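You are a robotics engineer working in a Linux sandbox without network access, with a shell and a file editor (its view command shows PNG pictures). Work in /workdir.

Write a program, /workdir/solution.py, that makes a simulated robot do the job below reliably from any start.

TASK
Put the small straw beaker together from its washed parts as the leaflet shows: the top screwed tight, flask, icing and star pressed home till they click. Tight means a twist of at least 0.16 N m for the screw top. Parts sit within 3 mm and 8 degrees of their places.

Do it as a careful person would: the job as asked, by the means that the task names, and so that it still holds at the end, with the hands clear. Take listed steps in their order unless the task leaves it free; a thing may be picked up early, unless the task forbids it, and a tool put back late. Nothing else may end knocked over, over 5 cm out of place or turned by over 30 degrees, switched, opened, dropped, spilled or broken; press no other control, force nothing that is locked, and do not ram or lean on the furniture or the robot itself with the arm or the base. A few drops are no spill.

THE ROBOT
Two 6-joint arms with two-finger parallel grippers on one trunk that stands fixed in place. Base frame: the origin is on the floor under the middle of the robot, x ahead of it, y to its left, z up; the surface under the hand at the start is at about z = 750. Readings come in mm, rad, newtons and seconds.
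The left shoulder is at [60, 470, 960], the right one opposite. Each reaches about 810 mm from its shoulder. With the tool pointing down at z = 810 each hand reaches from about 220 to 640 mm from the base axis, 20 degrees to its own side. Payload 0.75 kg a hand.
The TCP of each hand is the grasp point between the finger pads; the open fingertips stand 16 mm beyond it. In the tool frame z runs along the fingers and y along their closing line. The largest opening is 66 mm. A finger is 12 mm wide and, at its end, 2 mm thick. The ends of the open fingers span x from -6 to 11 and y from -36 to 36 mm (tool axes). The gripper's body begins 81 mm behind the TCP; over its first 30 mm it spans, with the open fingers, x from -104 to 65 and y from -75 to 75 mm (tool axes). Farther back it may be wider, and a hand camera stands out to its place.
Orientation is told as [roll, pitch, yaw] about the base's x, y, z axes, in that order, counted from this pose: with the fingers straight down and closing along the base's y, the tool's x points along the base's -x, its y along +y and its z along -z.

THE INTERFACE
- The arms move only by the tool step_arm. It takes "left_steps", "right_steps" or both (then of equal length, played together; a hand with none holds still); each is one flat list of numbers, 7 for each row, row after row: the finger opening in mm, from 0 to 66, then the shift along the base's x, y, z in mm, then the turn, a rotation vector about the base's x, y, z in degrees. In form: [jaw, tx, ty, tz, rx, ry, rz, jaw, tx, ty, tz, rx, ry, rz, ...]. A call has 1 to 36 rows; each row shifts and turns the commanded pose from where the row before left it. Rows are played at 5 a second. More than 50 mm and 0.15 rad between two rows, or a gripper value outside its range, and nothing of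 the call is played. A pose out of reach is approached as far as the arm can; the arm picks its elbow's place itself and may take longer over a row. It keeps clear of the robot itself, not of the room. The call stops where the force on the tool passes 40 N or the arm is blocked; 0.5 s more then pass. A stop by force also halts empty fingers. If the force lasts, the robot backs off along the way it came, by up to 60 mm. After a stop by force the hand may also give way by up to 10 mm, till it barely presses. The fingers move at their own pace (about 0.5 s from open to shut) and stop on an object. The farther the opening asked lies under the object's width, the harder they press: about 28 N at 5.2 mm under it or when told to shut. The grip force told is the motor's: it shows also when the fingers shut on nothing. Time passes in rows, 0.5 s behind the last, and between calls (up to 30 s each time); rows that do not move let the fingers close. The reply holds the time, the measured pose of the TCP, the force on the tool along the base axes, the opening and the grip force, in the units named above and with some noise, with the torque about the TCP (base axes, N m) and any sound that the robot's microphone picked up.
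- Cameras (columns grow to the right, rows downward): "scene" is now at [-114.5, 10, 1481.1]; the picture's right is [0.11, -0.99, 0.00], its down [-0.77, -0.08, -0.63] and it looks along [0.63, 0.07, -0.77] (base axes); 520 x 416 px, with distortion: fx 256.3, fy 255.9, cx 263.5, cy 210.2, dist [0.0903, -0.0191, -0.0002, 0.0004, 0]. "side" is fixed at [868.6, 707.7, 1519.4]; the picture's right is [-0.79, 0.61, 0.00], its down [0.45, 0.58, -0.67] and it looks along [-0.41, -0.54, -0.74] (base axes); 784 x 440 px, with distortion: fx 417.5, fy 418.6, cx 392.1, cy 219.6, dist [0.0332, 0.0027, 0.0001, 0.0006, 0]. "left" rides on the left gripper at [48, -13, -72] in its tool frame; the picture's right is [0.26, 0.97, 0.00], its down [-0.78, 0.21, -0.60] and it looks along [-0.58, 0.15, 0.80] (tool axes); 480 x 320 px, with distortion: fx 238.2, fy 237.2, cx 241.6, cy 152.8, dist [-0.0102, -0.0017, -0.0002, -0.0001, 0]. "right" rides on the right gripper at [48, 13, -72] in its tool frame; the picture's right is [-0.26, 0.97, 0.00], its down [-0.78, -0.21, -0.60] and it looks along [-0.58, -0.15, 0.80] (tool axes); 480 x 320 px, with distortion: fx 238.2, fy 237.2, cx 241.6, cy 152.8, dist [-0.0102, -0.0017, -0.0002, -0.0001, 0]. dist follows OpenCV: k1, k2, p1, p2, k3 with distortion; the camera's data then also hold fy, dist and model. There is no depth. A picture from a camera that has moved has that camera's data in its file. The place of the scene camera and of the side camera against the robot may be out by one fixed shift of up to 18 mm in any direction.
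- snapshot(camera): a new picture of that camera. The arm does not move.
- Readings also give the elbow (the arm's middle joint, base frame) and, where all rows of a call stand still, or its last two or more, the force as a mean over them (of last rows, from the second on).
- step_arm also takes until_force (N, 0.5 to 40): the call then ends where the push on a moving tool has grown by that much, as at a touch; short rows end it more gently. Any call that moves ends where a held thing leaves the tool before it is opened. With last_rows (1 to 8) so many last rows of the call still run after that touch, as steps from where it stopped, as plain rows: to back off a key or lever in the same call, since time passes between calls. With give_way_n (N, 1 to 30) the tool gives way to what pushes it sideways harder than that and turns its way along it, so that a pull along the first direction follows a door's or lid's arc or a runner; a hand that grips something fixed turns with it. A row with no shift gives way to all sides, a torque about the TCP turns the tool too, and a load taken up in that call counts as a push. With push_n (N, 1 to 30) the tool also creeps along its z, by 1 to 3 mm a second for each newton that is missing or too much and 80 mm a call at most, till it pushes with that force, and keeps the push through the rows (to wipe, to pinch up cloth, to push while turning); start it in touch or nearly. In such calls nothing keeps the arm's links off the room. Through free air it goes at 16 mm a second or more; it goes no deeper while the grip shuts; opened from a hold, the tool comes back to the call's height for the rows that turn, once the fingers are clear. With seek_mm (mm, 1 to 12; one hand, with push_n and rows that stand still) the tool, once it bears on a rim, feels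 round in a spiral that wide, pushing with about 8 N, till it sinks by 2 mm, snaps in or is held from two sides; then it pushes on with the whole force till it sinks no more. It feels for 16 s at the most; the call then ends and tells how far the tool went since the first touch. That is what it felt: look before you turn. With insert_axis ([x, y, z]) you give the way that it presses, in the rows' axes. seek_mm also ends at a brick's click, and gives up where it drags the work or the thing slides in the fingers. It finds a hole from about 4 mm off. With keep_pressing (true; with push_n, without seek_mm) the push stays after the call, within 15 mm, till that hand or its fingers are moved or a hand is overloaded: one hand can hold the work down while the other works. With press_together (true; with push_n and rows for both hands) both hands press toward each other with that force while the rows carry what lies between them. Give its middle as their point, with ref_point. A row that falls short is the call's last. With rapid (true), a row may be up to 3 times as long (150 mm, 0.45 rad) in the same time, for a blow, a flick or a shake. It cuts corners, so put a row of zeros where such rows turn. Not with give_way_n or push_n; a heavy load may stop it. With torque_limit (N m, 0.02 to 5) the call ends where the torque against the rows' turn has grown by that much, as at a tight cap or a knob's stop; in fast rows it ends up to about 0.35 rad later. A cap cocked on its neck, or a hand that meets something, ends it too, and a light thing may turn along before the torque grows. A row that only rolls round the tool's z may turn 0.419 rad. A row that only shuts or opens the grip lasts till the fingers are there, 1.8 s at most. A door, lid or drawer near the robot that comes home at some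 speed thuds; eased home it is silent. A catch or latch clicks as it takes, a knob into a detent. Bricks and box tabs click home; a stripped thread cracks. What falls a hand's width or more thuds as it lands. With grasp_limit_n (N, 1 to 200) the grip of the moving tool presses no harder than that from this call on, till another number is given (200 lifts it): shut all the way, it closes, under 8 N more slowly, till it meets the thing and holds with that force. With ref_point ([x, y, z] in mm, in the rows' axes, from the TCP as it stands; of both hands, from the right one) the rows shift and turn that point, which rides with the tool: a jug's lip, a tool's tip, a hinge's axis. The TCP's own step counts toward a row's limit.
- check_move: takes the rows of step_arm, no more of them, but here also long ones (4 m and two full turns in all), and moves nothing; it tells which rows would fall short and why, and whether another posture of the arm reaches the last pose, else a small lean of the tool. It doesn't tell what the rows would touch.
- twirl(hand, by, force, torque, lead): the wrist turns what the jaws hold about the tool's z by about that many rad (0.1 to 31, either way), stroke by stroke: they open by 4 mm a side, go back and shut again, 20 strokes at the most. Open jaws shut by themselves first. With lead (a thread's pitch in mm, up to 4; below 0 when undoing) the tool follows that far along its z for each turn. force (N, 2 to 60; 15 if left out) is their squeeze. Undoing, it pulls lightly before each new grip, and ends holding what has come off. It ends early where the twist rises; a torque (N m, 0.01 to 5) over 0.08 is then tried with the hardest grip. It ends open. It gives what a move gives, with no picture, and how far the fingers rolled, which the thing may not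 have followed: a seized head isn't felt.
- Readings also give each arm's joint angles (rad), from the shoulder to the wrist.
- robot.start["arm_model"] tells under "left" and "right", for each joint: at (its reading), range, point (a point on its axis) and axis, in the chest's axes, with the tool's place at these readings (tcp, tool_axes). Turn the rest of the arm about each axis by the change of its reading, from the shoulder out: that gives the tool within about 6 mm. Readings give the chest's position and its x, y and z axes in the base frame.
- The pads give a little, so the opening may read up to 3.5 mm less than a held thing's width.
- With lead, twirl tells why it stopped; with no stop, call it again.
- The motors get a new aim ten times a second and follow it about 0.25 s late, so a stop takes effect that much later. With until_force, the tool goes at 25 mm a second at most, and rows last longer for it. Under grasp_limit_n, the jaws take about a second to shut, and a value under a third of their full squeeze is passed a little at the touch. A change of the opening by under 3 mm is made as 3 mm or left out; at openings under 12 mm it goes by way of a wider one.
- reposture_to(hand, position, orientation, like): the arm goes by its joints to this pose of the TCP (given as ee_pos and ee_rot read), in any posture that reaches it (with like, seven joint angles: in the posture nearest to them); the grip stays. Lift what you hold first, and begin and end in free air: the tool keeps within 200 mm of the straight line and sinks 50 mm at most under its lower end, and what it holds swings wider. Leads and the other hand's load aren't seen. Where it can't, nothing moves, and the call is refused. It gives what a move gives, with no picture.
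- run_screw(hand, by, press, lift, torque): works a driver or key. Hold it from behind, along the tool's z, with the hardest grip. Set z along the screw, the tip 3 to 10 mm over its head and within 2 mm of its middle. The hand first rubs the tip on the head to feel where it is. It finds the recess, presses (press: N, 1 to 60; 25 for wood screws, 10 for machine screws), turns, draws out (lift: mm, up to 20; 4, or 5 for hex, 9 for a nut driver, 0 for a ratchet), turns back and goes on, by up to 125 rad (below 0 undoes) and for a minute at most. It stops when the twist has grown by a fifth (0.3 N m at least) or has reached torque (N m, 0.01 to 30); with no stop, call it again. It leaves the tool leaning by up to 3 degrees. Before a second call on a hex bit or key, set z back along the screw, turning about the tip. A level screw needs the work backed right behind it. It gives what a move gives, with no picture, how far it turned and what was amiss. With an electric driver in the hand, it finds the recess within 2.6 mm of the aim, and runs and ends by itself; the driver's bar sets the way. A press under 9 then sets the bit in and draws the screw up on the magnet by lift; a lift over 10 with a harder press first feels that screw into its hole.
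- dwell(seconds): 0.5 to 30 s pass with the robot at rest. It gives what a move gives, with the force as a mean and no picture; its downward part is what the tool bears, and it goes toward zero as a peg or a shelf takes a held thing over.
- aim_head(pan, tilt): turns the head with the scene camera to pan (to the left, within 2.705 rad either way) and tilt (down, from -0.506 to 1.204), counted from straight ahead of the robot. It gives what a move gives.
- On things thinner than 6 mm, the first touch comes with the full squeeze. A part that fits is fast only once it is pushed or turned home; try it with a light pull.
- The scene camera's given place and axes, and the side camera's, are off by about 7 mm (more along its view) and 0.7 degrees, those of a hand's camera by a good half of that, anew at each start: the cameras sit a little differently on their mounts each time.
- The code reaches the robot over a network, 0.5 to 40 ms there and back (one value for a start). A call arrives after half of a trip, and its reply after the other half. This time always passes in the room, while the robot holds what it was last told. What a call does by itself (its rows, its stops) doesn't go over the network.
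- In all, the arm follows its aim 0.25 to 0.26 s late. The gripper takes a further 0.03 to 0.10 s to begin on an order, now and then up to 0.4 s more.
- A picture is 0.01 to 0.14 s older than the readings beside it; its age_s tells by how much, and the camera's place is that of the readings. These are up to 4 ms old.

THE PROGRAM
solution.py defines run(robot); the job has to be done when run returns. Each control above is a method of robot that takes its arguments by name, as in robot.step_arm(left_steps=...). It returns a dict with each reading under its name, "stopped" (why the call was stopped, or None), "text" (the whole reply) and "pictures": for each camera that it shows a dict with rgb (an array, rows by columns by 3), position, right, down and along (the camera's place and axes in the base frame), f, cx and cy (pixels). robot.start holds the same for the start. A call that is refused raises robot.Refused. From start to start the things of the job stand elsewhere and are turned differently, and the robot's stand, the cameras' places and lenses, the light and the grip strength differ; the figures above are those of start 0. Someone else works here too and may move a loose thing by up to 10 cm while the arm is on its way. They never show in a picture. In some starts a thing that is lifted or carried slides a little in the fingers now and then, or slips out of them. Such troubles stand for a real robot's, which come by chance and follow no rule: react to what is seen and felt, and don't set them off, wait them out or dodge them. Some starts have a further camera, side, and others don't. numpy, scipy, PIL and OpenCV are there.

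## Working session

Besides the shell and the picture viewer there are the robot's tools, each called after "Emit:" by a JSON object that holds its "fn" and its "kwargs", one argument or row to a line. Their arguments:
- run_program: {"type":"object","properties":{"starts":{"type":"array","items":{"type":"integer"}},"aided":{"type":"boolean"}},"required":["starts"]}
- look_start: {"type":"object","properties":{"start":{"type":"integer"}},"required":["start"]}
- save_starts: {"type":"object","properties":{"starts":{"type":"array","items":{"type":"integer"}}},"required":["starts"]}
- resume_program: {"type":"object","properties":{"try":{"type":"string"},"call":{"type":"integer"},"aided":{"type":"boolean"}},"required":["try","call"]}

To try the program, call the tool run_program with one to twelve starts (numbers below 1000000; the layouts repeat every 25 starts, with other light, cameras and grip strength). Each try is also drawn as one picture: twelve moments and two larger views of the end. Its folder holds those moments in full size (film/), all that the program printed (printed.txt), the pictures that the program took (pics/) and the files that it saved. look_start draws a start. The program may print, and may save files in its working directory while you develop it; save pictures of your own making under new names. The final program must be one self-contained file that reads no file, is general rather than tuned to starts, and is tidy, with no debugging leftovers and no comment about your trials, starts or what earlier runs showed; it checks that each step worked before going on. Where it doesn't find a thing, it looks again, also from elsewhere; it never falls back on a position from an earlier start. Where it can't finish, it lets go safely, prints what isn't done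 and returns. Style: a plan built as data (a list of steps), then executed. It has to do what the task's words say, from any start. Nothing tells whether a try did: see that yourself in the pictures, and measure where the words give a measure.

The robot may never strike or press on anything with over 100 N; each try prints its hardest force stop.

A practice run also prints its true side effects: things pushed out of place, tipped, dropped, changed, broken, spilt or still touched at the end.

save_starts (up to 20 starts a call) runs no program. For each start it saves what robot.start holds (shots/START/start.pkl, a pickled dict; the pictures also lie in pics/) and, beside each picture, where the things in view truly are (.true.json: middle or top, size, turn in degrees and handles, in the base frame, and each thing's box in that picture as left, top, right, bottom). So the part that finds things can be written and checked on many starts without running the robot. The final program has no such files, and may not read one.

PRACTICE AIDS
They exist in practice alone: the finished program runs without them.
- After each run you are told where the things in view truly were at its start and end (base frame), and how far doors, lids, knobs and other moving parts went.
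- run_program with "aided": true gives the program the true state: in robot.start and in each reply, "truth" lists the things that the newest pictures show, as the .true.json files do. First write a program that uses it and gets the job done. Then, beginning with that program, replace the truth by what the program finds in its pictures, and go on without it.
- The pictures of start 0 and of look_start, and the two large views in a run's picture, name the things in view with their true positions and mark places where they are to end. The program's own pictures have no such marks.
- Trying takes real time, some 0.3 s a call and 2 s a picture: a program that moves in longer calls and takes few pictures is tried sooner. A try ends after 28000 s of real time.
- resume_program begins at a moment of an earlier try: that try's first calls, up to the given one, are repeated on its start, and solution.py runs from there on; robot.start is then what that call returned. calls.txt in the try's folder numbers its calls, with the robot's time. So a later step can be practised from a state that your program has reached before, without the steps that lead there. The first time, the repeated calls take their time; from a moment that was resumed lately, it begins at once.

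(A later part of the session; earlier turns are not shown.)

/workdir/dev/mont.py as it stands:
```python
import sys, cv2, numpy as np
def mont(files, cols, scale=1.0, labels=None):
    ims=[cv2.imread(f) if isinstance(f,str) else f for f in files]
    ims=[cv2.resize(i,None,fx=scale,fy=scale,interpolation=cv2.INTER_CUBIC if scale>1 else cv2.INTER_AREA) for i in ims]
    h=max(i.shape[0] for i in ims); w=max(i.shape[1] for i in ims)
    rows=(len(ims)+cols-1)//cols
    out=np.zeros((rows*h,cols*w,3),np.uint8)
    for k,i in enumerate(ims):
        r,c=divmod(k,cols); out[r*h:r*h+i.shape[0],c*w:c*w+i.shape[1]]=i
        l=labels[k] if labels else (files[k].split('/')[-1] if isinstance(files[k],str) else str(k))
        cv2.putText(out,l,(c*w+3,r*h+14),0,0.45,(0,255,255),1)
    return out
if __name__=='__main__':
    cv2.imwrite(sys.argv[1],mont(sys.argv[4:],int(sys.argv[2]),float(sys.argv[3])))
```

```bash
cd /workdir; sed -n 640,970p src/g_job.py
```

```text
                return seated
            peek(self, self.other(arm).hand, 'in')  #dbg
            arm.glide(shifted(seated, (rise + 10) * Z), Z, foot, within=3, pace=8, feel=20)
            arm.glide(shifted(seated, rise * Z), -Z, foot, within=2)
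        self.set_down(arm)
        raise Setback(f"the {step.part} did not go onto the {step.onto}")

    def put_on(self, step):
        """Gets the step's part from wherever it is into its place, and lets go of it."""
        arm = next((arm for arm in self.arms if arm.held), None)
        if arm and arm.held.part.name != step.part:
            self.set_down(arm)
            raise Setback("another part was still in the hand")
        for _ in range(4):
            if not (arm and arm.held):
                move = self.pick(step)
                arm = move.arm
                if move.stopovers:
                    self.set_down(arm, move.stopovers)
        if arm.held is None:
            raise Setback(f"the {step.part} still lies badly")
        if step.onto is None:
            self.set_down(arm, self.places(step)[0])
            return self.inspect(step, [self.rig.view(arm.hand)])
        seated = self.insert(arm, step)
        if step.finish == "click":
            arm.press(seated, arm.held.pose[:3, 3], 26)
        self.let_go(arm, step.slides if step.finish != "screw" else 0)
        return self.inspect(step, self.glance(arm))

    # ---- checking and finishing

    def out_of_line(self, step):
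        """How far the part is turned from each of those that it has to be in line with."""
        own, *others = (heading(self.things[name].pose[:, 0]) for name in (step.part, *step.in_line))
        turned = wrap(own - np.array(others), np.pi)
        turned = turned - dbg_yaw(step)  #dbg
        return turned

    def misfit(self, step):
        """How far the part is over its seat and off its axis, and by how many degrees it leans and is turned."""
        own = self.things[step.part].pose
        onto = self.things[step.onto].pose if step.onto else frame(own[:3, 3] * [1, 1, 0] + TABLE * Z)
        pose = inverse(onto) @ own
        turned = np.abs(self.out_of_line(step)).max(initial=0)
        return pose[2, 3] - step.seat, np.hypot(*pose[:2, 3]), angle_between(pose[:3, 2], Z) / DEG, turned / DEG

    def threaded(self, step):
        """Whether the part is on the beaker's axis, if perhaps not yet all the way down."""
        if step.part not in self.things:
            return False
        high, off, lean, turned = self.misfit(step)
        if step.onto is None:
            spots, own = self.building_spots(), self.things[step.part].pose[:3, 3]
            return lean < 5 and any(cost < spots[0][0] + 0.5 and np.linalg.norm(spot - own) < 14 for cost, spot in spots)
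        leeway = 1.7 if step.finish == "square" else 1
        return -4 < high < step.gate - step.seat + 2 and off < 4 * leeway and lean < 14 * leeway and turned < 30

    def seated(self, step):
        high, off, lean, _ = self.misfit(step)
        return self.threaded(step) and high < (1.3 if step.finish == "square" else 2.0) and off < 2.6 and lean < 5

    def inspect(self, step, views):
        """Measures where the step's part is on the beaker; looks closer and longer if it is not plainly seated."""
        before = dict(self.things)
        seen = self.measure_beaker(views, step.part)
        note(f"misfit {step.part} {np.round(self.misfit(step), 1)} support {seen[step.part]:.2f}")  #dbg
        unscrewed = step.finish == "screw" and not self.tight
        if seen[step.part] < 0.55 or not (self.threaded(step) if unscrewed else self.seated(step)):
            self.things = before
            self.lose(step.part)
            if not self.find_on_beaker(step):
                raise Setback(f"the {step.part} is not seen on the beaker")

    def find_on_beaker(self, step):
        """Looks for a part at all heights over its seat, and for a flat one also cocked; tells whether it was found."""
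        def seat():
            point = apply(self.things[step.onto].pose, step.seat * Z) if step.onto else last[:3, 3]
            return frame(point, turn(heading(last[:, 0]) * Z))

        part, last, tried = PARTS[step.part], self.last_seen.get(step.part, np.eye(4)), []
        heights, tall = np.arange(0, step.gate - step.seat + 6, 8), part.mesh.vertices[:, 2].max()
        leans = [0 * X, Y, -Y, X, -X] if tall < 6 else [0 * X]
        point, clouds = apply(seat(), tall * Z), [apply(seat(), part.sparse + high * Z) for high in heights]
        views = self.look_at(self.nearest_free_arm(point), point, 26, keep_clear=clouds)
        if step.onto:
            self.check_beaker(views, 0.3)
        before, lowest = self.things, seat()
        for lean, high in itertools.product(leans, heights):
            self.things = {**before, step.part: Body(part, lowest @ frame(high * Z, turn(COCKED * lean)))}
            tried.append((self.measure_beaker(views, step.part)[step.part], self.things))
            if tried[-1][0] > 0.7:
                break
        agreed, things = max(tried, key=lambda entry: entry[0])
        self.things = things; note(f"misfit {step.part} {np.round(self.misfit(step), 1)} closer look {agreed:.2f}")  #dbg
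        self.things = things if agreed > 0.4 else before
        return agreed > 0.4

    def search(self, step):
        """Finds a lost part again: on the beaker first if it was lost over it, and else on the table first."""
        ways = [lambda: self.look_for(step.part), lambda: step.onto and self.find_on_beaker(step)]
        if step.onto and np.linalg.norm((self.last_seen.get(step.part, 0) - self.things[step.onto].pose)[:2, 3]) < 30:
            ways.reverse()
        if not any(way() for way in ways):
            raise Setback(f"the {step.part} is nowhere to be seen")

    def press_home(self, step):
        """Presses the part down with the fingertips, set on it either side of its axis."""
        body = self.things[step.part]
        crown = body.part.crown
        move = best_grasp(self.arms, body, [crown], self.clouds(step.part))
        if move is None:
            raise Setback(f"no hand can press on the {step.part}")
        arm, upright = move.arm, frame(rotation=swing(body.pose[:3, 2], Z) @ body.pose[:3, :3])
        arm.jaw = OPEN
        self.travel(arm, arm.solve(shifted(body.pose @ inverse(move.hold.pose), 45 * Z)))
        self.measure_beaker(self.glance(arm), step.part)
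        tool = shifted(upright, self.things[step.part].pose[:3, 3]) @ inverse(move.hold.pose)
        seated = shifted(tool, -(self.misfit(step)[0] + 3) * Z)
        arm.jaw = crown.width
        arm.glide(shifted(tool, 14 * Z), -Z, crown.pad, within=1)
        arm.glide(shifted(seated, -2 * Z), -Z, crown.pad, within=1.2, pace=5)
        arm.press(seated, crown.pad, 30 if step.finish == "click" else min(5 + 7 * self.presses, 20))
        self.presses += 1
        arm.glide(shifted(tool, 20 * Z), Z, crown.pad, within=3, pace=8, feel=20)
        arm.jaw = OPEN
        arm.follow([arm.raised(arm.aim, 35)], pace=15, rest=2)
        return arm

    def square_up(self, step):
        """Shuts the fingers round the seal and the flange under it, one way and across, to centre the one on the other."""
        seat = apply(self.things[step.onto].pose, step.seat * Z)
        arm, first = min(itertools.product(self.arms, np.arange(0, 360, 15) * DEG), key=lambda way: sum(
            strain(way[0].solve(frame(seat + 40 * Z, tool_rotation(way[1] + across)))) for across in (0, np.pi / 2)))
        for yaw in (first, first + np.pi / 2):
            rotation = tool_rotation(yaw)
            arm.jaw = OPEN
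            self.travel(arm, arm.solve(frame(seat + 55 * Z, rotation)))
            self.measure_beaker(self.glance(arm), step.part)
            seat = apply(self.things[step.onto].pose, step.seat * Z)
            tool = frame(seat - rotation @ [FINGER_MIDDLE, 0, FINGER_TIP - 3], rotation)
            arm.jaw = 60
            arm.glide(shifted(tool, 12 * Z), -Z, within=1.5)
            arm.glide(tool, -Z, within=1.2, pace=5)
            arm.set_jaw(0, 6)
            peek(self, OTHER[arm.hand], 'sq'); note(f"square {arm.posture.width}")  #dbg
            arm.set_jaw(54)
            arm.back_away()
        self.presses += 1
        return arm

    def stroke(self, arm, step):
        """Takes a new grip on the top and turns it as far as the wrist goes or till it is tight; tells whether it is."""
        with contextlib.suppress(Shortfall):
            arm.follow([np.r_[arm.aim[:5], ROLL_RANGE * SIDE[arm.hand]]], rest=1)
        friction = np.mean([arm.roll(0.04) for _ in range(5)][1:])
        self.measure_beaker(self.glance(arm), step.part)
        tool = frame(apply(self.things[step.part].pose, SCREWING_HEIGHT * Z), swing(arm.pose[:3, 2], -Z) @ arm.pose[:3, :3])
        arm.glide(shifted(tool, 20 * Z), -Z, within=0.8)
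        if arm.glide(tool, -Z, within=0.7, pace=6) > 6:
            raise Setback("the fingers met something on their way")
        arm.set_jaw(0)
        if abs(arm.posture.width - PARTS[step.part].grips[0].width) > 4:
            raise Setback("the fingers missed")
        arm.nudge(np.zeros(3), np.zeros(3), push=-2 * Z)
        twists, tight = [0.7 * TIGHT], False
        with contextlib.suppress(Shortfall):
            while not tight and arm.aim[5] * SIDE[arm.hand] > -ROLL_RANGE:
                twists.append(arm.roll(min((TIGHT + 0.06 - twists[-1]) / 4, 0.085), PITCH) - friction)
                tight = twists[-1] > TIGHT or min(twists[-14:]) > 0.75 * TIGHT
        note(f"twirled {tight} friction {friction:.2f} w {arm.posture.width} miss {arm.miss(tool, np.zeros(3), -Z)[0]:.1f} {arm.miss(tool, np.zeros(3), -Z)[1].round(1)} F {arm.force} twists {' '.join(f'{100 * t:.0f}' for t in twists)}"); peek(self, OTHER[arm.hand], 'screw'); note(f"  top {DBG['truth'].get('top')} collar {DBG['truth'].get('collar', {}).get('yaw')} flask {DBG['truth'].get('flask', {}).get('yaw')}")  #dbg
        arm.set_jaw(OPEN)
        arm.glide(shifted(arm.pose, 30 * Z), Z, within=3, pace=8, feel=20)
        return tight

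    def screw(self, step):
        """One hand steadies the flask while the other, upright over the top, turns it till it is tight in two grips running."""
        top, flask = self.things[step.part], self.things["flask"]
        options = []
        for turner in self.arms:
            tools = [frame(apply(top.pose, SCREWING_HEIGHT * Z), tool_rotation(yaw * DEG)) for yaw in range(0, 360, 10)]
            tool = min(tools, key=lambda tool: strain(turner.solve(tool)))
            if strain(turner.solve(shifted(tool, 50 * Z))) < np.inf:
                sweep = [turner.cloud(turner.solve(tool) + roll * np.eye(6)[5]) for roll in np.linspace(-3, 3, 9)]
                move = best_grasp([self.other(turner)], flask, STEADYING, [*self.clouds("flask"), *sweep])
                if move:
                    options.append((move.cost + strain(turner.solve(tool)), turner, tool, move))
        if not options:
            raise Setback("the hands cannot get at the top and the flask together")
        _, turner, tool, move = min(options, key=lambda option: option[0])
        holder = move.arm
        note(f"screw {turner.hand} holder cost {move.cost:.1f} z {(flask.pose @ inverse(move.hold.pose))[:3, 2].round(2)} open {move.opening}")  #dbg
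        turner.jaw = holder.jaw = OPEN
        self.travel(holder, holder.solve(backed_off(flask.pose @ inverse(move.hold.pose), 70)))
        holder.steadying = True
        self.travel(turner, turner.solve(shifted(tool, 50 * Z)))
        self.measure_beaker(self.glance(holder), step.part)
        self.close_on(holder, steadied(self.things["flask"], flask.pose) @ inverse(move.hold.pose), move)
        strokes = (self.stroke(turner, step) for _ in range(STROKES))
        self.tight = any(first and second for first, second in itertools.pairwise(strokes))
        turner.back_away()
        holder.set_jaw(OPEN)
        holder.steadying = False
        holder.back_away()
        return turner

    def look_over(self, step):
        """Measures the finished beaker from two sides, wherever the step's part may have swung to."""
        point, part = self.things["top"].centre, PARTS[step.part]
        views = self.look_at(self.nearest_free_arm(point), point, 40, (220, 270, 330))
        self.check_beaker(views)
        guesses = [Body(part, self.things[step.part].pose @ frame(rotation=turn(angle * Z)), SEATED)
                   for angle in np.arange(0, part.symmetry - 0.1, 15 * DEG)]
        self.things[step.part] = max(guesses, key=lambda guess: fitted(views, guess, self.things.values()))
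        if self.measure_beaker(views)[step.part] < 0.4:
            raise Setback(f"the {step.part} is not seen on the beaker")
        note(f"misfit line {step.part} {(self.out_of_line(step) / DEG).round(1)} " + " ".join(f"{n} {heading(self.things[n].pose[:, 0]) / DEG:.1f}/{DBG['truth'].get(n, {}).get('yaw')}" for n in ('collar', 'loop', 'star')))  #dbg

    def swing_round(self, step):
        """Shuts the fingers gently where the part's end belongs, which swings it round to there."""
        def wanted():
            angle = np.clip(-self.out_of_line(step).mean(), -LONGEST_SWING, LONGEST_SWING)
            return self.things[step.part].pose @ frame(rotation=turn(angle * Z))

        def opened(arm, hold):
            tool = wanted() @ inverse(hold.pose)
            gap = min(room.gap(arm, arm.solve(backed_off(tool, distance)), OPEN) for distance in (0, 20, 60))
            return 8 / gap if gap > 1.5 else np.inf, None

        part, room = PARTS[step.part], Room(self.clouds())
        move = best_grasp(self.arms, Body(part, wanted()), part.ends, self.clouds(step.part), opened, upright=0)
        if move is None:
            raise Setback(f"no hand can turn the {step.part}")
        arm = move.arm
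        note(f"pick swing {step.part} {arm.hand} cost {move.cost:.1f} lean {move.hold.lean} spin {move.hold.spin} at {move.hold.grip.height} {move.hold.grip.aside}")  #dbg
        arm.jaw = move.opening = OPEN
        self.travel(arm, arm.solve(backed_off(wanted() @ inverse(move.hold.pose), 60)))
        self.measure_beaker(self.glance(arm))
        pose = wanted()
        self.close_on(arm, pose @ inverse(move.hold.pose), move)
        peek(self, OTHER[arm.hand], 'swing'); peek(self, arm.hand, 'swing')  #dbg
        self.things[step.part] = Body(part, pose)
        arm.set_jaw(OPEN)
        arm.back_away()

    def align(self, step):
        """One go at an alignment; ends with the part seen in line."""
        self.look_over(step)
        if np.abs(self.out_of_line(step)).max() > IN_LINE:
            self.swing_round(step)
            self.look_over(step)
        if np.abs(self.out_of_line(step)).max() > IN_LINE:
            raise Setback(f"the {step.part} is out of line")

    def done(self, step):
        finished = {"click": self.rig.clicks > 0 or self.presses > 2, "screw": self.tight}
        return self.seated(step) and finished.get(step.finish, True)

    def carry_out(self, step):
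        """One go at a step, from wherever its part is now; ends with the part checked in its place."""
        if not self.things:
            self.survey()
            save_state(self, "surveyed")  #dbg
        if step.part not in self.things and not any(arm.held for arm in self.arms):
            self.search(step)
        if not self.threaded(step) or self.presses > 2 and not self.seated(step):
            self.put_on(step)
        if self.threaded(step) and not self.done(step) and step.onto:
            arm = {"screw": self.screw, "square": self.square_up}.get(step.finish, self.press_home)(step)
            self.inspect(step, self.glance(arm))
        if not self.done(step):
            raise Setback(f"the {step.part} is not home")
        if step.finish == "click" and not self.rig.clicks:
            print(f"{step.part}: it is pressed down to its seat, but no click was heard")
        self.built[step.part] = self.built.get(step.onto, 0) + step.seat

    def recover(self, setback):
        """Gets the hands out of whatever they were in the middle of."""
        for arm in self.arms:
            arm.steadying = False
            if arm.held and (isinstance(setback, Slip) and setback.arm is arm or arm.posture.width < 0.8):
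                self.last_seen[arm.held.part.name] = arm.held_pose
                arm.held = None
        for arm in sorted(self.arms, key=lambda arm: arm.pose[2, 2]):
            if Room(self.clouds()).gap(arm, arm.joints, arm.posture.width, arm.load) < 15:
                if arm.held:
                    self.lift(arm)
                else:
                    arm.set_jaw(min(arm.posture.width + 12, OPEN))
                    arm.back_away()
            arm.settle()

    def achieve(self, step):
        """Takes the step, again if need be; tells whether it was done."""
        for _ in range(ATTEMPTS):
            try:
                if self.setback:
                    setback, self.setback = self.setback, None
                    self.recover(setback)
                (self.align if isinstance(step, Alignment) else self.carry_out)(step)
                return True
            except (Setback, np.linalg.LinAlgError) as setback:
                print(f"{step.part}: {setback}")
                note(f"SETBACK {step.part}: {setback}"); save_state(self, f"setback{DBG['calls']}")  #dbg
                self.setback = setback
        return False

    def withdraw(self):
        """Lays down whatever is still held and takes the hands away."""
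        for arm in self.arms:
            try:
                if arm.held:
                    self.set_down(arm)
                arm.jaw = arm.jaw if arm.held else OPEN
                self.park(arm)
            except Setback as setback:
                print(f"the {arm.hand} hand stays where it is: {setback}")


def run(robot):
    job = Job(robot)
    left = list(itertools.dropwhile(job.achieve, PLAN))
    job.withdraw()
    names = [f"{'lining up' if isinstance(step, Alignment) else 'fitting'} the {step.part}" for step in left]
    print("Not done: " + ", ".join(names) if left else "The beaker is put together.")
```

```bash
cd /workdir; ls runs/059_start237 | head -100 | tr '\n' ' '; echo; cat dev/k.sh; cat dev/off.py; cat dev/hooks.py; cat dev/run_dev.py
```

```text
calls.txt film film.png joints.pkl m015_0_boot.jpg m016_0_boot.jpg m017_0_boot.jpg m018_0_boot.jpg m019_0_flask.jpg m020_0_flask.jpg m023_0_flask.jpg m023_1_flask.jpg m023_2_flask.jpg m025_0_flask.jpg m025_1_flask.jpg m027_0_boot.jpg m027_0_flask.jpg m027_1_boot.jpg m027_1_flask.jpg m028_0_band.jpg m029_0_band.jpg m032_0_band.jpg m032_1_band.jpg m032_2_band.jpg m034_0_band.jpg m034_1_band.jpg m035_0_collar.jpg m036_0_collar.jpg m039_0_collar.jpg m039_1_collar.jpg m039_2_collar.jpg m041_0_collar.jpg m041_1_collar.jpg m042_0_sieve.jpg m043_0_sieve.jpg m046_0_sieve.jpg m046_1_sieve.jpg m046_2_sieve.jpg m048_0_sieve.jpg m048_1_sieve.jpg m049_0_seal.jpg m050_pushed.jpg m051_0_seal.jpg m052_pinch.jpg m053_0_seal.jpg m056_0_seal.jpg m056_1_seal.jpg m056_2_seal.jpg m058_0_seal.jpg m058_1_seal.jpg m060_0_boot.jpg m060_0_seal.jpg m060_1_boot.jpg m060_1_seal.jpg m062_0_seal.jpg m062_1_seal.jpg m063_sq.jpg m065_0_seal.jpg m065_1_seal.jpg m066_sq.jpg m068_0_seal.jpg m068_1_seal.jpg m070_0_boot.jpg m070_0_seal.jpg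 m070_1_boot.jpg m070_1_seal.jpg m072_0_seal.jpg m072_1_seal.jpg m073_sq.jpg m075_0_seal.jpg m075_1_seal.jpg m076_sq.jpg m078_0_seal.jpg m078_1_seal.jpg m079_0_top.jpg m080_0_top.jpg m083_0_top.jpg m083_1_top.jpg m083_2_top.jpg m084_in.jpg m087_0_top.jpg m087_1_top.jpg m087_2_top.jpg m088_in.jpg m091_0_top.jpg m091_1_top.jpg m091_2_top.jpg m093_0_top.jpg m093_1_top.jpg m095_0_top.jpg m095_1_top.jpg m097_0_top.jpg m097_1_top.jpg m098_screw.jpg m100_0_top.jpg m100_1_top.jpg m101_screw.jpg m103_0_top.jpg m103_1_top.jpg m104_screw.jpg 
#!/bin/bash
# usage: k.sh run-pattern [from] [to]   key lines
d=$(ls -d /workdir/runs/${1:-0}* | tail -1); echo $d; grep -E "^[0-9]+ (pick|SETBACK|misfit|screw|square|twirled|== [a-z]+ |Trace| [a-z]+ attempt| shut| pinched|  >> (heard|stopped))" $d/notes.txt | awk -v t=${2:-0} -v u=${3:-99999} '$1>=t && $1<=u' | sed 's/np.float64//g; s/array//g; s/  */ /g; s/ direct True//; s/ tool z.*//; s/ force [0-9.]* at.*//; s/ at ((.*//; s/ w [0-9.]* ((.*//; s/stopped in row.*hand): //; s/; the commanded.*//; s/ cpu [0-9]*//' | sed -E 's/([0-9]\.[0-9][0-9])[0-9]+/\1/g; s/^[0-9]+ (shut|pinched|misfit|>>|[a-z]+ attempt|twirled|square)/\1/' | cut -c1-110 | awk '{ if ($2=="==" || $2=="SETBACK") printf "\n%s", $0; else printf " | %s", $0 } END {print ""}'
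from core import *
exec(open('/workdir/dev/hooks.py').read())
def note(t): print(t)
class R: pass
def offline(run,name):
    import glob
    d=sorted(glob.glob(f'/workdir/runs/{run}*'))[-1]
    S=pickle.load(open(f'{d}/state_{name}.pkl','rb')); r=R(); r.start=S.get('reading') or load_views(os.path.basename(d))[-1][2]; r.Refused=Exception
    return load_job(r,f'{d}/state_{name}.pkl')


# ---------------------------------------------------------------- development hooks
import pickle, time, os, traceback
NAMES=dict(boot='boot',band='band',collar='collar',sieve='sieve',seal='seal',straw='straw',loop='loop',flask='flask',top='screw top',icing='icing',star='star',board='board',leaflet='leaflet')
DBG=dict(t=0,views=[],truth={},n=0,notes=None,calls=0,cpu=time.process_time(),t0=time.time())
def note(text):
    if DBG['notes'] is None: DBG['notes']=open('notes.txt','w')
    DBG['notes'].write(f"{DBG['t']:.0f} {text}\n"); DBG['notes'].flush()
def take_truth(reply):
    for t in reply.get('truth') or []:
        for n in NAMES:
            if NAMES[n] in t['name']: DBG['truth'][n]=t
def log_reply(reply,rig=None,args={}):
    for h,a in rig.arms.items():
        if h+'_steps' in args:
            with open('joints.pkl','ab') as f: pickle.dump((h,reply['t'],a.aim,a.posture.pose,a.joints,a.force,reply[h+'_wrist_torque'],len(args[h+'_steps'])//7),f)
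    DBG['t']=reply['t']; DBG['calls']+=1; take_truth(reply)
    for line in reply['text'].split('\n'):
        if not line.startswith(('t:','left_','right_','left joints al','right joints al','chest','head ','stops so')) and line.strip(): note('  >> '+line[:300])
def log_view(rig,hand,reply):
    take_truth(reply); DBG['calls']+=reply is not rig.robot.start
    P=dict(reply['pictures'][hand]); P['rgb']=cv2.imencode('.png',P['rgb'])[1]
    with open('views.pkl','ab') as f: pickle.dump((hand,P,{k:v for k,v in rig.reading.items() if k not in('pictures','truth')},dict(DBG['truth'])),f)
    DBG['n']+=1
def home_of(n,t):
    c=np.array(t['centre']); yaw=t['yaw']*DEG; R=turn(yaw*Z)
    if n=='leaflet': return frame([*(c-96.5*R[:,1])[:2],750],R)
    if n=='board': return frame([c[0],c[1],750],R)
    if n=='flask' and t['tilt']>45: R=R@turn(np.pi/2*Y)
    else: R=R@turn(t['tilt']*DEG*X)
    return frame(c-R@PARTS[n].mesh.centre,R)
def overlay(view,matches,s=2):
    im=cv2.resize((255*np.clip(view.rgb/255,0,1)**.75).astype(np.uint8)[:,:,::-1],None,fx=s,fy=s,interpolation=cv2.INTER_CUBIC)
    for m in matches:
        if m.view is not view or not len(m.points): continue
        px=view.project(apply(view.sees(m.body),m.points)); r=m.misses()
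        for p,w,e,o in zip(px,m.weights,r,m.outer):
            c=((0,255,0) if o else (255,255,0)) if abs(e)<1 and w>.25 else (0,0,255)
            cv2.circle(im,tuple(((p+.5)*s*8-4).astype(int)),7,c,-1,cv2.LINE_AA,3)
    return im
def describe(job,b):
    P=job.rig.arms[b.hand].pose@b.pose if b.hand else b.pose; t=DBG['truth'].get(b.part.name)
    return f"{b.part.name} at {P[:3,3].round(1)} tilt {angle_between(P[:3,2],Z)/DEG:.1f} d {b.x[:3].round(1)} {(b.x[3:6]/DEG).round(1)} sq {b.x[6]:.2f}"+(f" true-est {(t['centre']-apply(P,b.part.mesh.centre)).round(1)} tilt {t['tilt']}" if t else '')
def sketch(job,views,matches,bodies):
    for k,v in enumerate(views): cv2.imwrite(f"m{DBG['n']:03d}_{k}_{bodies[0].part.name}.jpg",overlay(v,matches))
    for b in [b for b in bodies if b.part.name not in list(job.built)[1:-1]]: note(f"  m{DBG['n']:03d} {support(matches,b):.2f} {describe(job,b)}")
    if len(bodies)>2: note('  parts '+' '.join(f"{b.part.name} {support(matches,b):.2f} {b.x[:3].round(1)}" for b in bodies if b.part.name in list(job.built)[1:]))
def dbg_offset(step):
    if step.part=='seal' and DBG.get('seal_off'):
        DBG['seal_off']=False; a=np.random.uniform(0,6.3); note(f'OFFSET seal {a:.1f}'); return turn(a*Z)@X*2.5+2.5*Z
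    return np.zeros(3)
def dbg_yaw(step):
    return DBG.get('yaws',{}).get(step.part,0)*DEG if isinstance(step,Step) else 0
def peek(job,hand,tag):
    v=job.rig.view(hand); cv2.imwrite(f"m{DBG['n']:03d}_{tag}.jpg",overlay(v,[]))
    note('  truth '+'; '.join(f"{n} {t['centre']} {t['tilt']}° {t['foot_top_z']}" for n,t in DBG['truth'].items() if n in list(job.built)[-1:]+[a.held.part.name for a in job.arms if a.held]))
def save_state(job,name):
    S=dict(calls=DBG['calls'],clicks=job.rig.clicks,tight=job.tight,last_seen=job.last_seen,built=dict(job.built),things={n:b.pose for n,b in job.things.items()},arms=[(a.calibration.x.copy(),a.calibration.told_mount,a.aim,a.jaw) for a in job.arms],truth=dict(DBG['truth']),held=[a.held and (a.held.part.name,a.held.pose,a.held.x[6],[*a.held.part.grips,*a.held.part.shifting].index(a.hold.grip)) for a in job.arms],reading={k:v for k,v in job.rig.reading.items() if k not in('pictures','truth')})
    pickle.dump(S,open(f'state_{name}.pkl','wb')); note(f"== {name} call {DBG['calls']} cpu {time.process_time()-DBG['cpu']:.0f} real {time.time()-DBG['t0']:.0f}")
def load_job(robot,path):
    S=pickle.load(open(path,'rb')); job=Job.__new__(Job); rig=job.rig=Rig.__new__(Rig); rig.robot,rig.reading,rig.clicks=robot,robot.start,S.get('clicks',0); job.rounds=itertools.count(); job.board_drawn=False; job.tight,job.presses,job.setback,job.last_seen=S.get('tight',False),0,None,S.get('last_seen',{})
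    if 'left_ee_pos' not in rig.reading: rig.reading=robot.dwell(seconds=.5)
    rig.arms={h:Arm(rig,h) for h in HANDS}; job.arms=list(rig.arms.values())
    for a,(x,m,aim,jaw) in zip(job.arms,S['arms']): a.calibration.x[:]=x; a.calibration.told_mount=m; a.aim=aim; a.jaw=jaw; a.slack=np.zeros(6)
    DBG['calls']=S.get('calls',0); job.built={}
    for st in PLAN[:len(S['built'])]: job.built[st.part]=job.built.get(st.onto,0)+st.seat
    pass; job.things={n:Body(PARTS[n],P) for n,P in S['things'].items()}; DBG['truth']=S['truth']
    for a,h in zip(job.arms,S.get('held',())):
        if h: a.held=Body(PARTS[h[0]],h[1],HELD,a.hand,h[2]); a.hold=Hold([*PARTS[h[0]].grips,*PARTS[h[0]].shifting][h[3]],h[1])
    return job

def run(robot):
    try:
        if RESUME: job=load_job(robot,RESUME)
        else: job=Job(robot)
        for step in PLAN[len(job.built):STOP]:
            save_state(job,step.part if isinstance(step,Step) else 'align_'+step.part)
            if not job.achieve(step): break
        save_state(job,'end')
        if STOP is None: job.withdraw()
        print('built',len(job.built),'t',DBG['t'])
    except Exception:
        note(traceback.format_exc()); save_state(job,'fail'); print(traceback.format_exc()[-400:])
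```

```bash
cd /workdir; ls runs/059_start237 | tail -150 | tr '\n' ' '; echo; grep -n "" runs/059_start237/printed.txt | grep -v "glide" | sed -n '/pick loop/,$p' | cut -c1-220 | head -150
```

```text
m075_1_seal.jpg m076_sq.jpg m078_0_seal.jpg m078_1_seal.jpg m079_0_top.jpg m080_0_top.jpg m083_0_top.jpg m083_1_top.jpg m083_2_top.jpg m084_in.jpg m087_0_top.jpg m087_1_top.jpg m087_2_top.jpg m088_in.jpg m091_0_top.jpg m091_1_top.jpg m091_2_top.jpg m093_0_top.jpg m093_1_top.jpg m095_0_top.jpg m095_1_top.jpg m097_0_top.jpg m097_1_top.jpg m098_screw.jpg m100_0_top.jpg m100_1_top.jpg m101_screw.jpg m103_0_top.jpg m103_1_top.jpg m104_screw.jpg m106_0_top.jpg m106_1_top.jpg m107_screw.jpg m109_0_top.jpg m109_1_top.jpg m110_0_straw.jpg m111_0_straw.jpg m114_0_straw.jpg m114_1_straw.jpg m114_2_straw.jpg m116_0_straw.jpg m116_1_straw.jpg m117_0_loop.jpg m118_0_loop.jpg m121_0_loop.jpg m121_1_loop.jpg m121_2_loop.jpg m123_0_loop.jpg m123_1_loop.jpg m125_0_boot.jpg m125_0_loop.jpg m125_1_boot.jpg m125_1_loop.jpg m127_0_loop.jpg m127_1_loop.jpg m129_0_loop.jpg m129_1_loop.jpg m131_0_boot.jpg m131_0_loop.jpg m131_1_boot.jpg m131_1_loop.jpg m133_0_loop.jpg m133_1_loop.jpg m135_0_loop.jpg m135_1_loop.jpg m137_0_boot.jpg m137_0_loop.jpg m137_1_boot.jpg m137_1_loop.jpg m139_0_loop.jpg m139_1_loop.jpg m141_0_loop.jpg m141_1_loop.jpg m143_0_boot.jpg m143_0_loop.jpg m143_1_boot.jpg m143_1_loop.jpg m144_0_loop.jpg m145_0_loop.jpg m148_0_loop.jpg m148_1_loop.jpg m148_2_loop.jpg m150_0_loop.jpg m150_1_loop.jpg m152_0_boot.jpg m152_0_loop.jpg m152_1_boot.jpg m152_1_loop.jpg m153_0_loop.jpg m154_0_loop.jpg m157_0_loop.jpg m157_1_loop.jpg m157_2_loop.jpg m159_0_loop.jpg m159_1_loop.jpg m161_0_boot.jpg m161_0_loop.jpg m161_1_boot.jpg m161_1_loop.jpg m163_0_loop.jpg m163_1_loop.jpg m165_0_loop.jpg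 m165_1_loop.jpg m167_0_boot.jpg m167_0_loop.jpg m167_1_boot.jpg m167_1_loop.jpg m169_0_loop.jpg m169_1_loop.jpg m171_0_loop.jpg m171_1_loop.jpg m173_0_boot.jpg m173_0_loop.jpg m173_1_boot.jpg m173_1_loop.jpg m174_0_loop.jpg m175_0_loop.jpg m178_0_loop.jpg m178_1_loop.jpg m178_2_loop.jpg m180_0_loop.jpg m180_1_loop.jpg m182_0_boot.jpg m182_0_loop.jpg m182_1_boot.jpg m182_1_loop.jpg notes.txt pics printed.txt solution.py state_band.pkl state_boot.pkl state_collar.pkl state_end.pkl state_flask.pkl state_loop.pkl state_seal.pkl state_setback1123.pkl state_setback1159.pkl state_setback1199.pkl state_setback1266.pkl state_setback1361.pkl state_setback1399.pkl state_setback1479.pkl state_setback468.pkl state_sieve.pkl state_straw.pkl state_surveyed.pkl state_top.pkl views.pkl 
```

```bash
cd /workdir; grep -v "glide" runs/059_start237/notes.txt | sed -n '/pick loop/,$p' | cut -c1-200 | head -90; python dev/mont.py view/a.png 3 0.6 runs/059_start237/m117_0_loop.jpg runs/059_start237/m118_0_loop.jpg runs/059_start237/m121_0_loop.jpg runs/059_start237/m121_1_loop.jpg runs/059_start237/m125_0_loop.jpg runs/059_start237/m125_1_loop.jpg runs/059_start237/m131_0_loop.jpg runs/059_start237/m131_1_loop.jpg runs/059_start237/m143_0_loop.jpg
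```

```text
1125 pick loop right cost 1.1 direct True lean 0 open 44 tool z [ 0.01  0.01 -1.  ] q [ 39.  26. 111.  -3.  42. -67.]
1130   m117 0.77 loop at [ 384.4 -282.5  772. ] tilt 0.4 d [ 0.3 -0.1 -0.2] [-0.9  0.2  0.5] sq 0.00 true-est [1.3 0.8 0.1] tilt 0
1141  shut 28.1 force 10.2 at (np.float64(0.16151711024620902), array([ 0.0105346 , -0.22627324,  0.00053929]))
1145   m118 0.70 loop at [ 382.3 -282.9  827.3] tilt 10.3 d [-0.1 -0.   0.6] [ 1.7 -0.6 -0.2] sq 0.06 true-est [ 3.8  1.9 -7.2] tilt 0
1168   m121 0.62 loop at [300.2 -62.  956.7] tilt 3.0 d [-0.5 -0.6  2.8] [-1.2 -2.8 -0.7] sq 0.02 true-est [ 2.9  0.1 -5. ] tilt 10
1168   m121 0.84 boot at [299.7 -60.1 751.3] tilt 0.0 d [-0.7  0.8  1.3] [-0.  0. -0.] sq -0.00 true-est [ 1.3 -0.9 -2. ] tilt 0
1168   m121 0.75 straw at [299.2 -60.  806.8] tilt 0.1 d [-0.5  0.1 -0. ] [-0.  -0.1 -0.1] sq -0.00 true-est [ 1.8 -1.  -0.3] tilt 0
1168   parts flask 0.83 [ 0.2 -0.3  0. ] band 0.79 [ 0.1 -0.3  0. ] collar 0.90 [0.7 0.4 0.5] sieve 0.00 [0. 0. 0.] seal 0.00 [0. 0. 0.] top 0.71 [ 0.   0.3 -0.2] straw 0.75 [-0.5  0.1 -0. ]
1179  loop attempt 0: 7.3 of 11.6 left; [-0.2 -0.1  0. ]
1184  hop attempt 0: 0.0
1190   m123 0.84 loop at [301.4 -60.8 905.9] tilt 8.8 d [1.3 1.1 2. ] [1.4 8.9 1.7] sq -0.00 true-est [ 1.6  0.5 -1.4] tilt 9
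1190   m123 0.60 boot at [300.3 -60.1 750.8] tilt 0.5 d [ 0.5 -0.2  0.8] [ 0.5 -0.1  0. ] sq -0.00 true-est [ 0.8 -0.7 -1.5] tilt 0
1190   m123 0.84 straw at [299.7 -60.7 806.4] tilt 0.6 d [-0.5 -0.1  0. ] [ 0.  -0.   0.3] sq -0.00 true-est [1.4 0.3 0.1] tilt 0
1190   parts flask 0.67 [0. 0. 0.] band 0.71 [-0.  -0.3  0.1] collar 0.85 [0.5 0.1 0.2] sieve 0.00 [0. 0. 0.] seal 0.00 [0. 0. 0.] top 0.89 [ 0.   0.2 -0.2] straw 0.84 [-0.5 -0.1  0. ]
1190 misfit loop [4.8 1.5 8.8 1.7] support 0.84
1202   m125 0.89 boot at [299.2 -61.4 750.8] tilt 0.2 d [-0.5 -1.3  0.8] [-0.1 -0.2 -0. ] sq -0.00 true-est [ 1.8  0.4 -1.4] tilt 0
1202   m125 0.62 straw at [298.8 -61.5 806.2] tilt 0.2 d [-0.4 -0.1 -0.1] [-0.  -0.   0.4] sq 0.00 true-est [2.5 0.4 0.3] tilt 0
1202   parts flask 0.74 [-0.5 -0.5 -0. ] band 0.49 [0. 0. 0.] collar 0.72 [0.5 0.5 0.6] sieve 0.00 [0. 0. 0.] seal 0.00 [0. 0. 0.] top 0.46 [ 0.2  0.2 -0.2] straw 0.62 [-0.4 -0.1 -0.1]
1202   m125 0.59 loop at [300.9 -61.4 901.5] tilt 4.9 d [ 1.7  1.1 -1.5] [-0.1  4.8  3.2] sq -0.00 true-est [2.1 0.4 1.5] tilt 9
1202   m125 0.89 boot at [299.3 -61.5 750.7] tilt 0.1 d [-0.  -0.1  0.7] [-0.1 -0.1 -0. ] sq -0.00 true-est [ 1.8  0.5 -1.4] tilt 0
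1202   m125 0.61 straw at [298.8 -61.6 806.2] tilt 0.2 d [-0.4 -0.1 -0.1] [-0.  -0.   0.3] sq 0.00 true-est [2.3 0.5 0.3] tilt 0
1202   parts flask 0.78 [-0.4 -0.5 -0. ] band 0.49 [0.  0.1 0. ] collar 0.74 [0.4 0.5 0.6] sieve 0.00 [0. 0. 0.] seal 0.00 [0. 0. 0.] top 0.51 [ 0.1  0.1 -0.2] straw 0.61 [-0.4 -0.1 -0.1]
1202   m125 0.57 loop at [301.4 -60.9 905.2] tilt 3.8 d [ 2.4 -2.  -5.2] [ 1.3  3.5 -5.1] sq -0.00 true-est [ 1.7  3.5 -2.8] tilt 9
1202   m125 0.88 boot at [299.1 -61.3 750.7] tilt 0.1 d [-0.2  0.1  0.7] [-0.  -0.1 -0. ] sq -0.00 true-est [ 2.   0.3 -1.4] tilt 0
1202   m125 0.65 straw at [298.6 -61.4 806.1] tilt 0.2 d [-0.4 -0.  -0.2] [-0.  -0.   0.4] sq -0.00 true-est [2.6 0.3 0.4] tilt 0
1202   parts flask 0.76 [-0.4 -0.5 -0. ] band 0.48 [0. 0. 0.] collar 0.74 [0.4 0.6 0.6] sieve 0.00 [0. 0. 0.] seal 0.00 [0. 0. 0.] top 0.53 [ 0.1  0.2 -0.1] straw 0.65 [-0.4 -0.  -0.2]
1202   m125 0.21 loop at [298.9 -62.  908.4] tilt 3.5 d [-0.4  0.3 -7. ] [ 0.5 -3.5  2.7] sq -0.00 true-est [ 4.3  1.3 -9. ] tilt 9
1202   m125 0.88 boot at [299.2 -61.5 750.7] tilt 0.2 d [-0.1  0.   0.7] [-0.  -0.2 -0. ] sq 0.00 true-est [ 1.8  0.4 -1.4] tilt 0
1202   m125 0.61 straw at [298.8 -61.5 806.2] tilt 0.2 d [-0.3 -0.1 -0. ] [-0.  -0.   0.6] sq -0.00 true-est [2.4 0.4 0.3] tilt 0
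1202   parts flask 0.76 [-0.4 -0.5 -0. ] band 0.51 [0.  0.1 0. ] collar 0.75 [0.4 0.6 0.6] sieve 0.00 [0. 0. 0.] seal 0.00 [0. 0. 0.] top 0.56 [ 0.2  0.2 -0.2] straw 0.61 [-0.3 -0.1 -0. ]
1202   m125 0.32 loop at [300.6 -60.6 902.1] tilt 18.3 d [ 1.4 -1.2  0.6] [-1.7  1.3 -3.9] sq -0.00 true-est [3.  2.8 6.4] tilt 9
1202   m125 0.89 boot at [299.2 -61.5 750.7] tilt 0.2 d [-0.1 -0.   0.7] [-0.1 -0.2 -0. ] sq 0.00 true-est [ 1.8  0.5 -1.4] tilt 0
1202   m125 0.61 straw at [298.7 -61.5 806.1] tilt 0.2 d [-0.4 -0.1 -0.1] [-0.  -0.   0.4] sq -0.00 true-est [2.5 0.4 0.4] tilt 0
1202   parts flask 0.76 [-0.4 -0.5 -0. ] band 0.51 [-0.   0.1  0. ] collar 0.74 [0.4 0.5 0.6] sieve 0.00 [0. 0. 0.] seal 0.00 [0. 0. 0.] top 0.49 [ 0.1  0.2 -0.2] straw 0.61 [-0.4 -0.1 -0.1]
1202   m125 0.71 loop at [301.2 -61.  904.7] tilt 9.3 d [ 2.3  1.7 -1. ] [ 1.3 -7.8  3.2] sq -0.00 true-est [ 1.8 -0.   0.1] tilt 9
1202   m125 0.87 boot at [299.4 -61.6 750.7] tilt 0.1 d [ 0.1 -0.2  0.7] [-0.1 -0.1  0. ] sq 0.00 true-est [ 1.6  0.6 -1.4] tilt 0
1202   m125 0.58 straw at [299.1 -61.6 806.2] tilt 0.2 d [-0.3 -0.1 -0.1] [-0.  -0.   0.3] sq 0.00 true-est [2.2 0.6 0.3] tilt 0
1202   parts flask 0.78 [-0.5 -0.5 -0. ] band 0.48 [0.  0.1 0. ] collar 0.73 [0.4 0.5 0.5] sieve 0.00 [0. 0. 0.] seal 0.00 [0. 0. 0.] top 0.51 [ 0.2  0.  -0.2] straw 0.58 [-0.3 -0.1 -0.1]
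1202 misfit loop [3.7 2.  9.5 3.2] closer look 0.71
1216   m127 0.78 loop at [300.3 -60.7 909. ] tilt 9.8 d [-0.5 -0.6  3.4] [-0.2  0.4 -1.6] sq -0.00 true-est [ 2.7  0.3 -4.1] tilt 9
1216   m127 0.80 boot at [298.9 -60.9 751.5] tilt 0.1 d [-0.5  0.7  1.5] [ 0.1 -0.1 -0. ] sq 0.00 true-est [ 2.1 -0.  -2.2] tilt 0
1216   m127 0.58 straw at [298.7 -61.  807. ] tilt 0.1 d [-0.2  0.  -0. ] [-0.  -0.  -0.1] sq 0.00 true-est [ 2.4  0.1 -0.5] tilt 0
1216   parts flask 0.00 [0. 0. 0.] band 0.00 [0. 0. 0.] collar 0.22 [ 0.1  0.  -0. ] sieve 0.00 [0. 0. 0.] seal 0.00 [0. 0. 0.] top 0.94 [ 0.2 -0.1  0.2] straw 0.58 [-0.2  0.  -0. ]
1226    met at 3.5 push 10.1 free 1.6
1227    press 3 left 1.5 off [-0.2 -0.4  0. ] force [ 1.   1.9 11.6]
1233   m129 0.76 loop at [300.4 -60.4 908.7] tilt 9.8 d [-0.3  0.1 -0.2] [ 0.6 -0.1  0.3] sq 0.00 true-est [ 2.6 -0.1 -3.8] tilt 9
1233   m129 0.75 boot at [299.1 -60.3 751.5] tilt 0.2 d [0.2 0.6 1.5] [ 0.2 -0.   0. ] sq -0.00 true-est [ 1.9  0.4 -2.1] tilt 0
1233   m129 0.58 straw at [299.  -60.5 807. ] tilt 0.2 d [-0.1  0.  -0. ] [-0.  -0.   0.2] sq -0.00 true-est [ 2.  -0.2 -0.5] tilt 0
1233   parts flask 0.00 [0. 0. 0.] band 0.00 [ 0. -0.  0.] collar 0.17 [-0.  0. -0.] sieve 0.00 [0. 0. 0.] seal 0.00 [0. 0. 0.] top 0.81 [ 0.2 -0.2  0.2] straw 0.58 [-0.1  0.  -0. ]
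1233 misfit loop [6.6 1.3 9.8 1.4] support 0.76
1242   m131 0.91 boot at [299.5 -61.2 750.8] tilt 0.2 d [ 0.5 -0.3  0.8] [-0.1 -0.1 -0. ] sq 0.00 true-est [ 1.6  1.2 -1.4] tilt 0
1242   m131 0.59 straw at [299.  -61.3 806.1] tilt 0.2 d [-0.4 -0.2 -0.1] [ 0.  -0.   0.5] sq 0.00 true-est [2.2 0.2 0.4] tilt 0
1242   parts flask 0.74 [-0.2 -0.5 -0. ] band 0.58 [-0.  0. -0.] collar 0.72 [0.6 0.3 0.6] sieve 0.00 [0. 0. 0.] seal 0.00 [0. 0. 0.] top 0.44 [ 0.1  0.1 -0.2] straw 0.59 [-0.4 -0.2 -0.1]
1242   m131 0.55 loop at [301.2 -61.  901. ] tilt 4.5 d [ 1.9  1.  -1.9] [0.7 4.5 2.6] sq 0.00 true-est [ 1.8 -0.5  1.8] tilt 9
1242   m131 0.91 boot at [299.5 -61.2 750.8] tilt 0.1 d [0.  0.1 0.8] [-0.1 -0.1 -0. ] sq 0.00 true-est [ 1.5  1.1 -1.4] tilt 0
1242   m131 0.60 straw at [299.  -61.2 806.1] tilt 0.2 d [-0.5 -0.1 -0.2] [ 0.  -0.   0.5] sq -0.00 true-est [2.2 0.1 0.4] tilt 0
1242   parts flask 0.72 [-0.2 -0.5 -0. ] band 0.52 [-0.  0. -0.] collar 0.71 [0.6 0.4 0.6] sieve 0.00 [0. 0. 0.] seal 0.00 [0. 0. 0.] top 0.45 [ 0.1 -0.  -0.1] straw 0.60 [-0.5 -0.1 -0.2]
1242   m131 0.27 loop at [302.7 -61.4 904.8] tilt 1.9 d [ 3.6 -0.8 -5.1] [-0.5  1.8 -1. ] sq -0.00 true-est [ 0.2  1.4 -3.1] tilt 9
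1242   m131 0.92 boot at [299.4 -61.1 750.8] tilt 0.1 d [-0.1  0.1  0.8] [-0.  -0.1 -0. ] sq 0.00 true-est [ 1.6  1.1 -1.4] tilt 0
1242   m131 0.61 straw at [298.9 -61.2 806.1] tilt 0.2 d [-0.5 -0.1 -0.1] [ 0.  -0.   0.6] sq -0.00 true-est [2.4 0.2 0.4] tilt 0
1242   parts flask 0.74 [-0.2 -0.4 -0. ] band 0.53 [-0.  0. -0.] collar 0.72 [0.5 0.5 0.6] sieve 0.00 [0. 0. 0.] seal 0.00 [0. 0. 0.] top 0.50 [ 0.1  0.  -0.1] straw 0.61 [-0.5 -0.1 -0.1]
1242   m131 0.20 loop at [298.4 -62.1 908.6] tilt 2.6 d [-1.2  0.4 -7.4] [-0.2 -2.6  3.5] sq 0.00 true-est [ 4.8  0.2 -8.7] tilt 9
1242   m131 0.91 boot at [299.6 -61.3 750.8] tilt 0.2 d [ 0.1 -0.1  0.8] [-0.1 -0.1 -0. ] sq 0.00 true-est [ 1.4  1.3 -1.4] tilt 0
1242   m131 0.61 straw at [299.1 -61.4 806.1] tilt 0.2 d [-0.4 -0.2 -0.1] [ 0.  -0.   0.5] sq 0.00 true-est [2.1 0.3 0.4] tilt 0
1242   parts flask 0.74 [-0.3 -0.5 -0. ] band 0.56 [-0.   0.1 -0. ] collar 0.71 [0.6 0.3 0.6] sieve 0.00 [0. 0. 0.] seal 0.00 [0. 0. 0.] top 0.54 [ 0.1  0.  -0.2] straw 0.61 [-0.4 -0.2 -0.1]
1242   m131 0.33 loop at [300.7 -60.5 902.2] tilt 19.0 d [ 1.2 -1.4  0.4] [-1.9  1.9 -4.1] sq -0.00 true-est [2.9 2.  6.6] tilt 9
1242   m131 0.91 boot at [299.5 -61.3 750.8] tilt 0.2 d [ 0.  -0.   0.8] [-0.1 -0.1 -0. ] sq 0.00 true-est [ 1.5  1.2 -1.4] tilt 0
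1242   m131 0.63 straw at [299.  -61.3 806.1] tilt 0.2 d [-0.4 -0.1 -0.1] [ 0.  -0.   0.5] sq -0.00 true-est [2.2 0.2 0.4] tilt 0
1242   parts flask 0.74 [-0.3 -0.5 -0. ] band 0.57 [-0.   0.1 -0. ] collar 0.71 [0.6 0.3 0.6] sieve 0.00 [0. 0. 0.] seal 0.00 [0. 0. 0.] top 0.43 [ 0.1 -0.  -0.2] straw 0.63 [-0.4 -0.1 -0.1]
1242   m131 0.71 loop at [301.3 -61.2 904.5] tilt 9.5 d [ 2.2  1.4 -1.4] [ 1.5 -7.5  3.4] sq 0.00 true-est [ 1.7 -0.6  0.4] tilt 9
1242   m131 0.91 boot at [299.7 -61.5 750.8] tilt 0.1 d [ 0.2 -0.2  0.8] [-0.1 -0.1 -0. ] sq 0.00 true-est [ 1.4  1.4 -1.4] tilt 0
1242   m131 0.62 straw at [299.2 -61.5 806.2] tilt 0.2 d [-0.4 -0.2 -0.1] [ 0.  -0.   0.3] sq -0.00 true-est [2.  0.4 0.3] tilt 0
1242   parts flask 0.75 [-0.3 -0.5 -0. ] band 0.56 [-0.   0.1 -0. ] collar 0.70 [0.5 0.3 0.6] sieve 0.00 [0. 0. 0.] seal 0.00 [0. 0. 0.] top 0.52 [ 0.1 -0.1 -0.2] straw 0.62 [-0.4 -0.2 -0.1]
1242 misfit loop [3.5 1.9 9.7 5.4] closer look 0.71
1242 SETBACK loop: the loop is not home
1242 == setback1123 call 1123 cpu 224 real 2900
1257   m133 0.78 loop at [300.5 -60.7 909.1] tilt 9.9 d [-0.4 -1.1  3.5] [-0.7  0.4 -3.1] sq -0.00 true-est [ 2.5  0.1 -4.1] tilt 9
1257   m133 0.80 boot at [299.3 -60.6 751.7] tilt 0.2 d [-0.5  0.8  1.7] [ 0.1 -0.1 -0. ] sq -0.00 true-est [ 1.8  0.6 -2.3] tilt 0
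1257   m133 0.68 straw at [299.  -60.6 807.2] tilt 0.2 d [-0.1  0.1  0. ] [-0.  -0.   0.1] sq -0.00 true-est [ 2.1 -0.2 -0.7] tilt 0
1257   parts flask 0.00 [0. 0. 0.] band 0.00 [0. 0. 0.] collar 0.24 [0. 0. 0.] sieve 0.00 [0. 0. 0.] seal 0.00 [0. 0. 0.] top 0.95 [ 0.2 -0.1  0.2] straw 0.68 [-0.1  0.1  0. ]
1267    met at 3.1 push 9.3 free 1.4
1267    press 3 left 1.1 off [-0.1 -0.1  0. ] force [ 0.6  2.1 10.5]
1268    press 6 left 1.1 off [-0.1  0.   0. ] force [-0.3 -0.5 10.2]
1269    press 9 left 1.1 off [0.2 0.2 0. ] force [ 0.6  1.7 13.7]
1270    press 12 left 1.1 off [0.2 0.1 0. ] force [-0.5 -0.9 14.4]
1270    press 15 left 1.1 off [0.2 0.2 0. ] force [ 0.6  1.7 16.1]
1277   m135 0.75 loop at [300.6 -60.3 909.2] tilt 9.9 d [-0.4  0.4  0.5] [-0.4 -0.1  0.6] sq 0.00 true-est [ 2.4 -0.5 -4.2] tilt 9
1277   m135 0.71 boot at [299.4 -60.3 751.3] tilt 0.2 d [0.1 0.3 1.3] [ 0.2 -0.   0. ] sq -0.00 true-est [ 1.6  0.3 -1.9] tilt 0
1277   m135 0.36 straw at [299.3 -60.4 806.8] tilt 0.2 d [-0.1  0.  -0. ] [-0.  -0.  -0.1] sq -0.00 true-est [ 1.7  0.6 -0.3] tilt 0
1277   parts flask 0.00 [0. 0. 0.] band 0.00 [ 0. -0.  0.] collar 0.00 [ 0.  0. -0.] sieve 0.00 [0. 0. 0.] seal 0.00 [0. 0. 0.] top 0.90 [ 0.1 -0.2  0.2] straw 0.36 [-0.1  0.  -0. ]
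```

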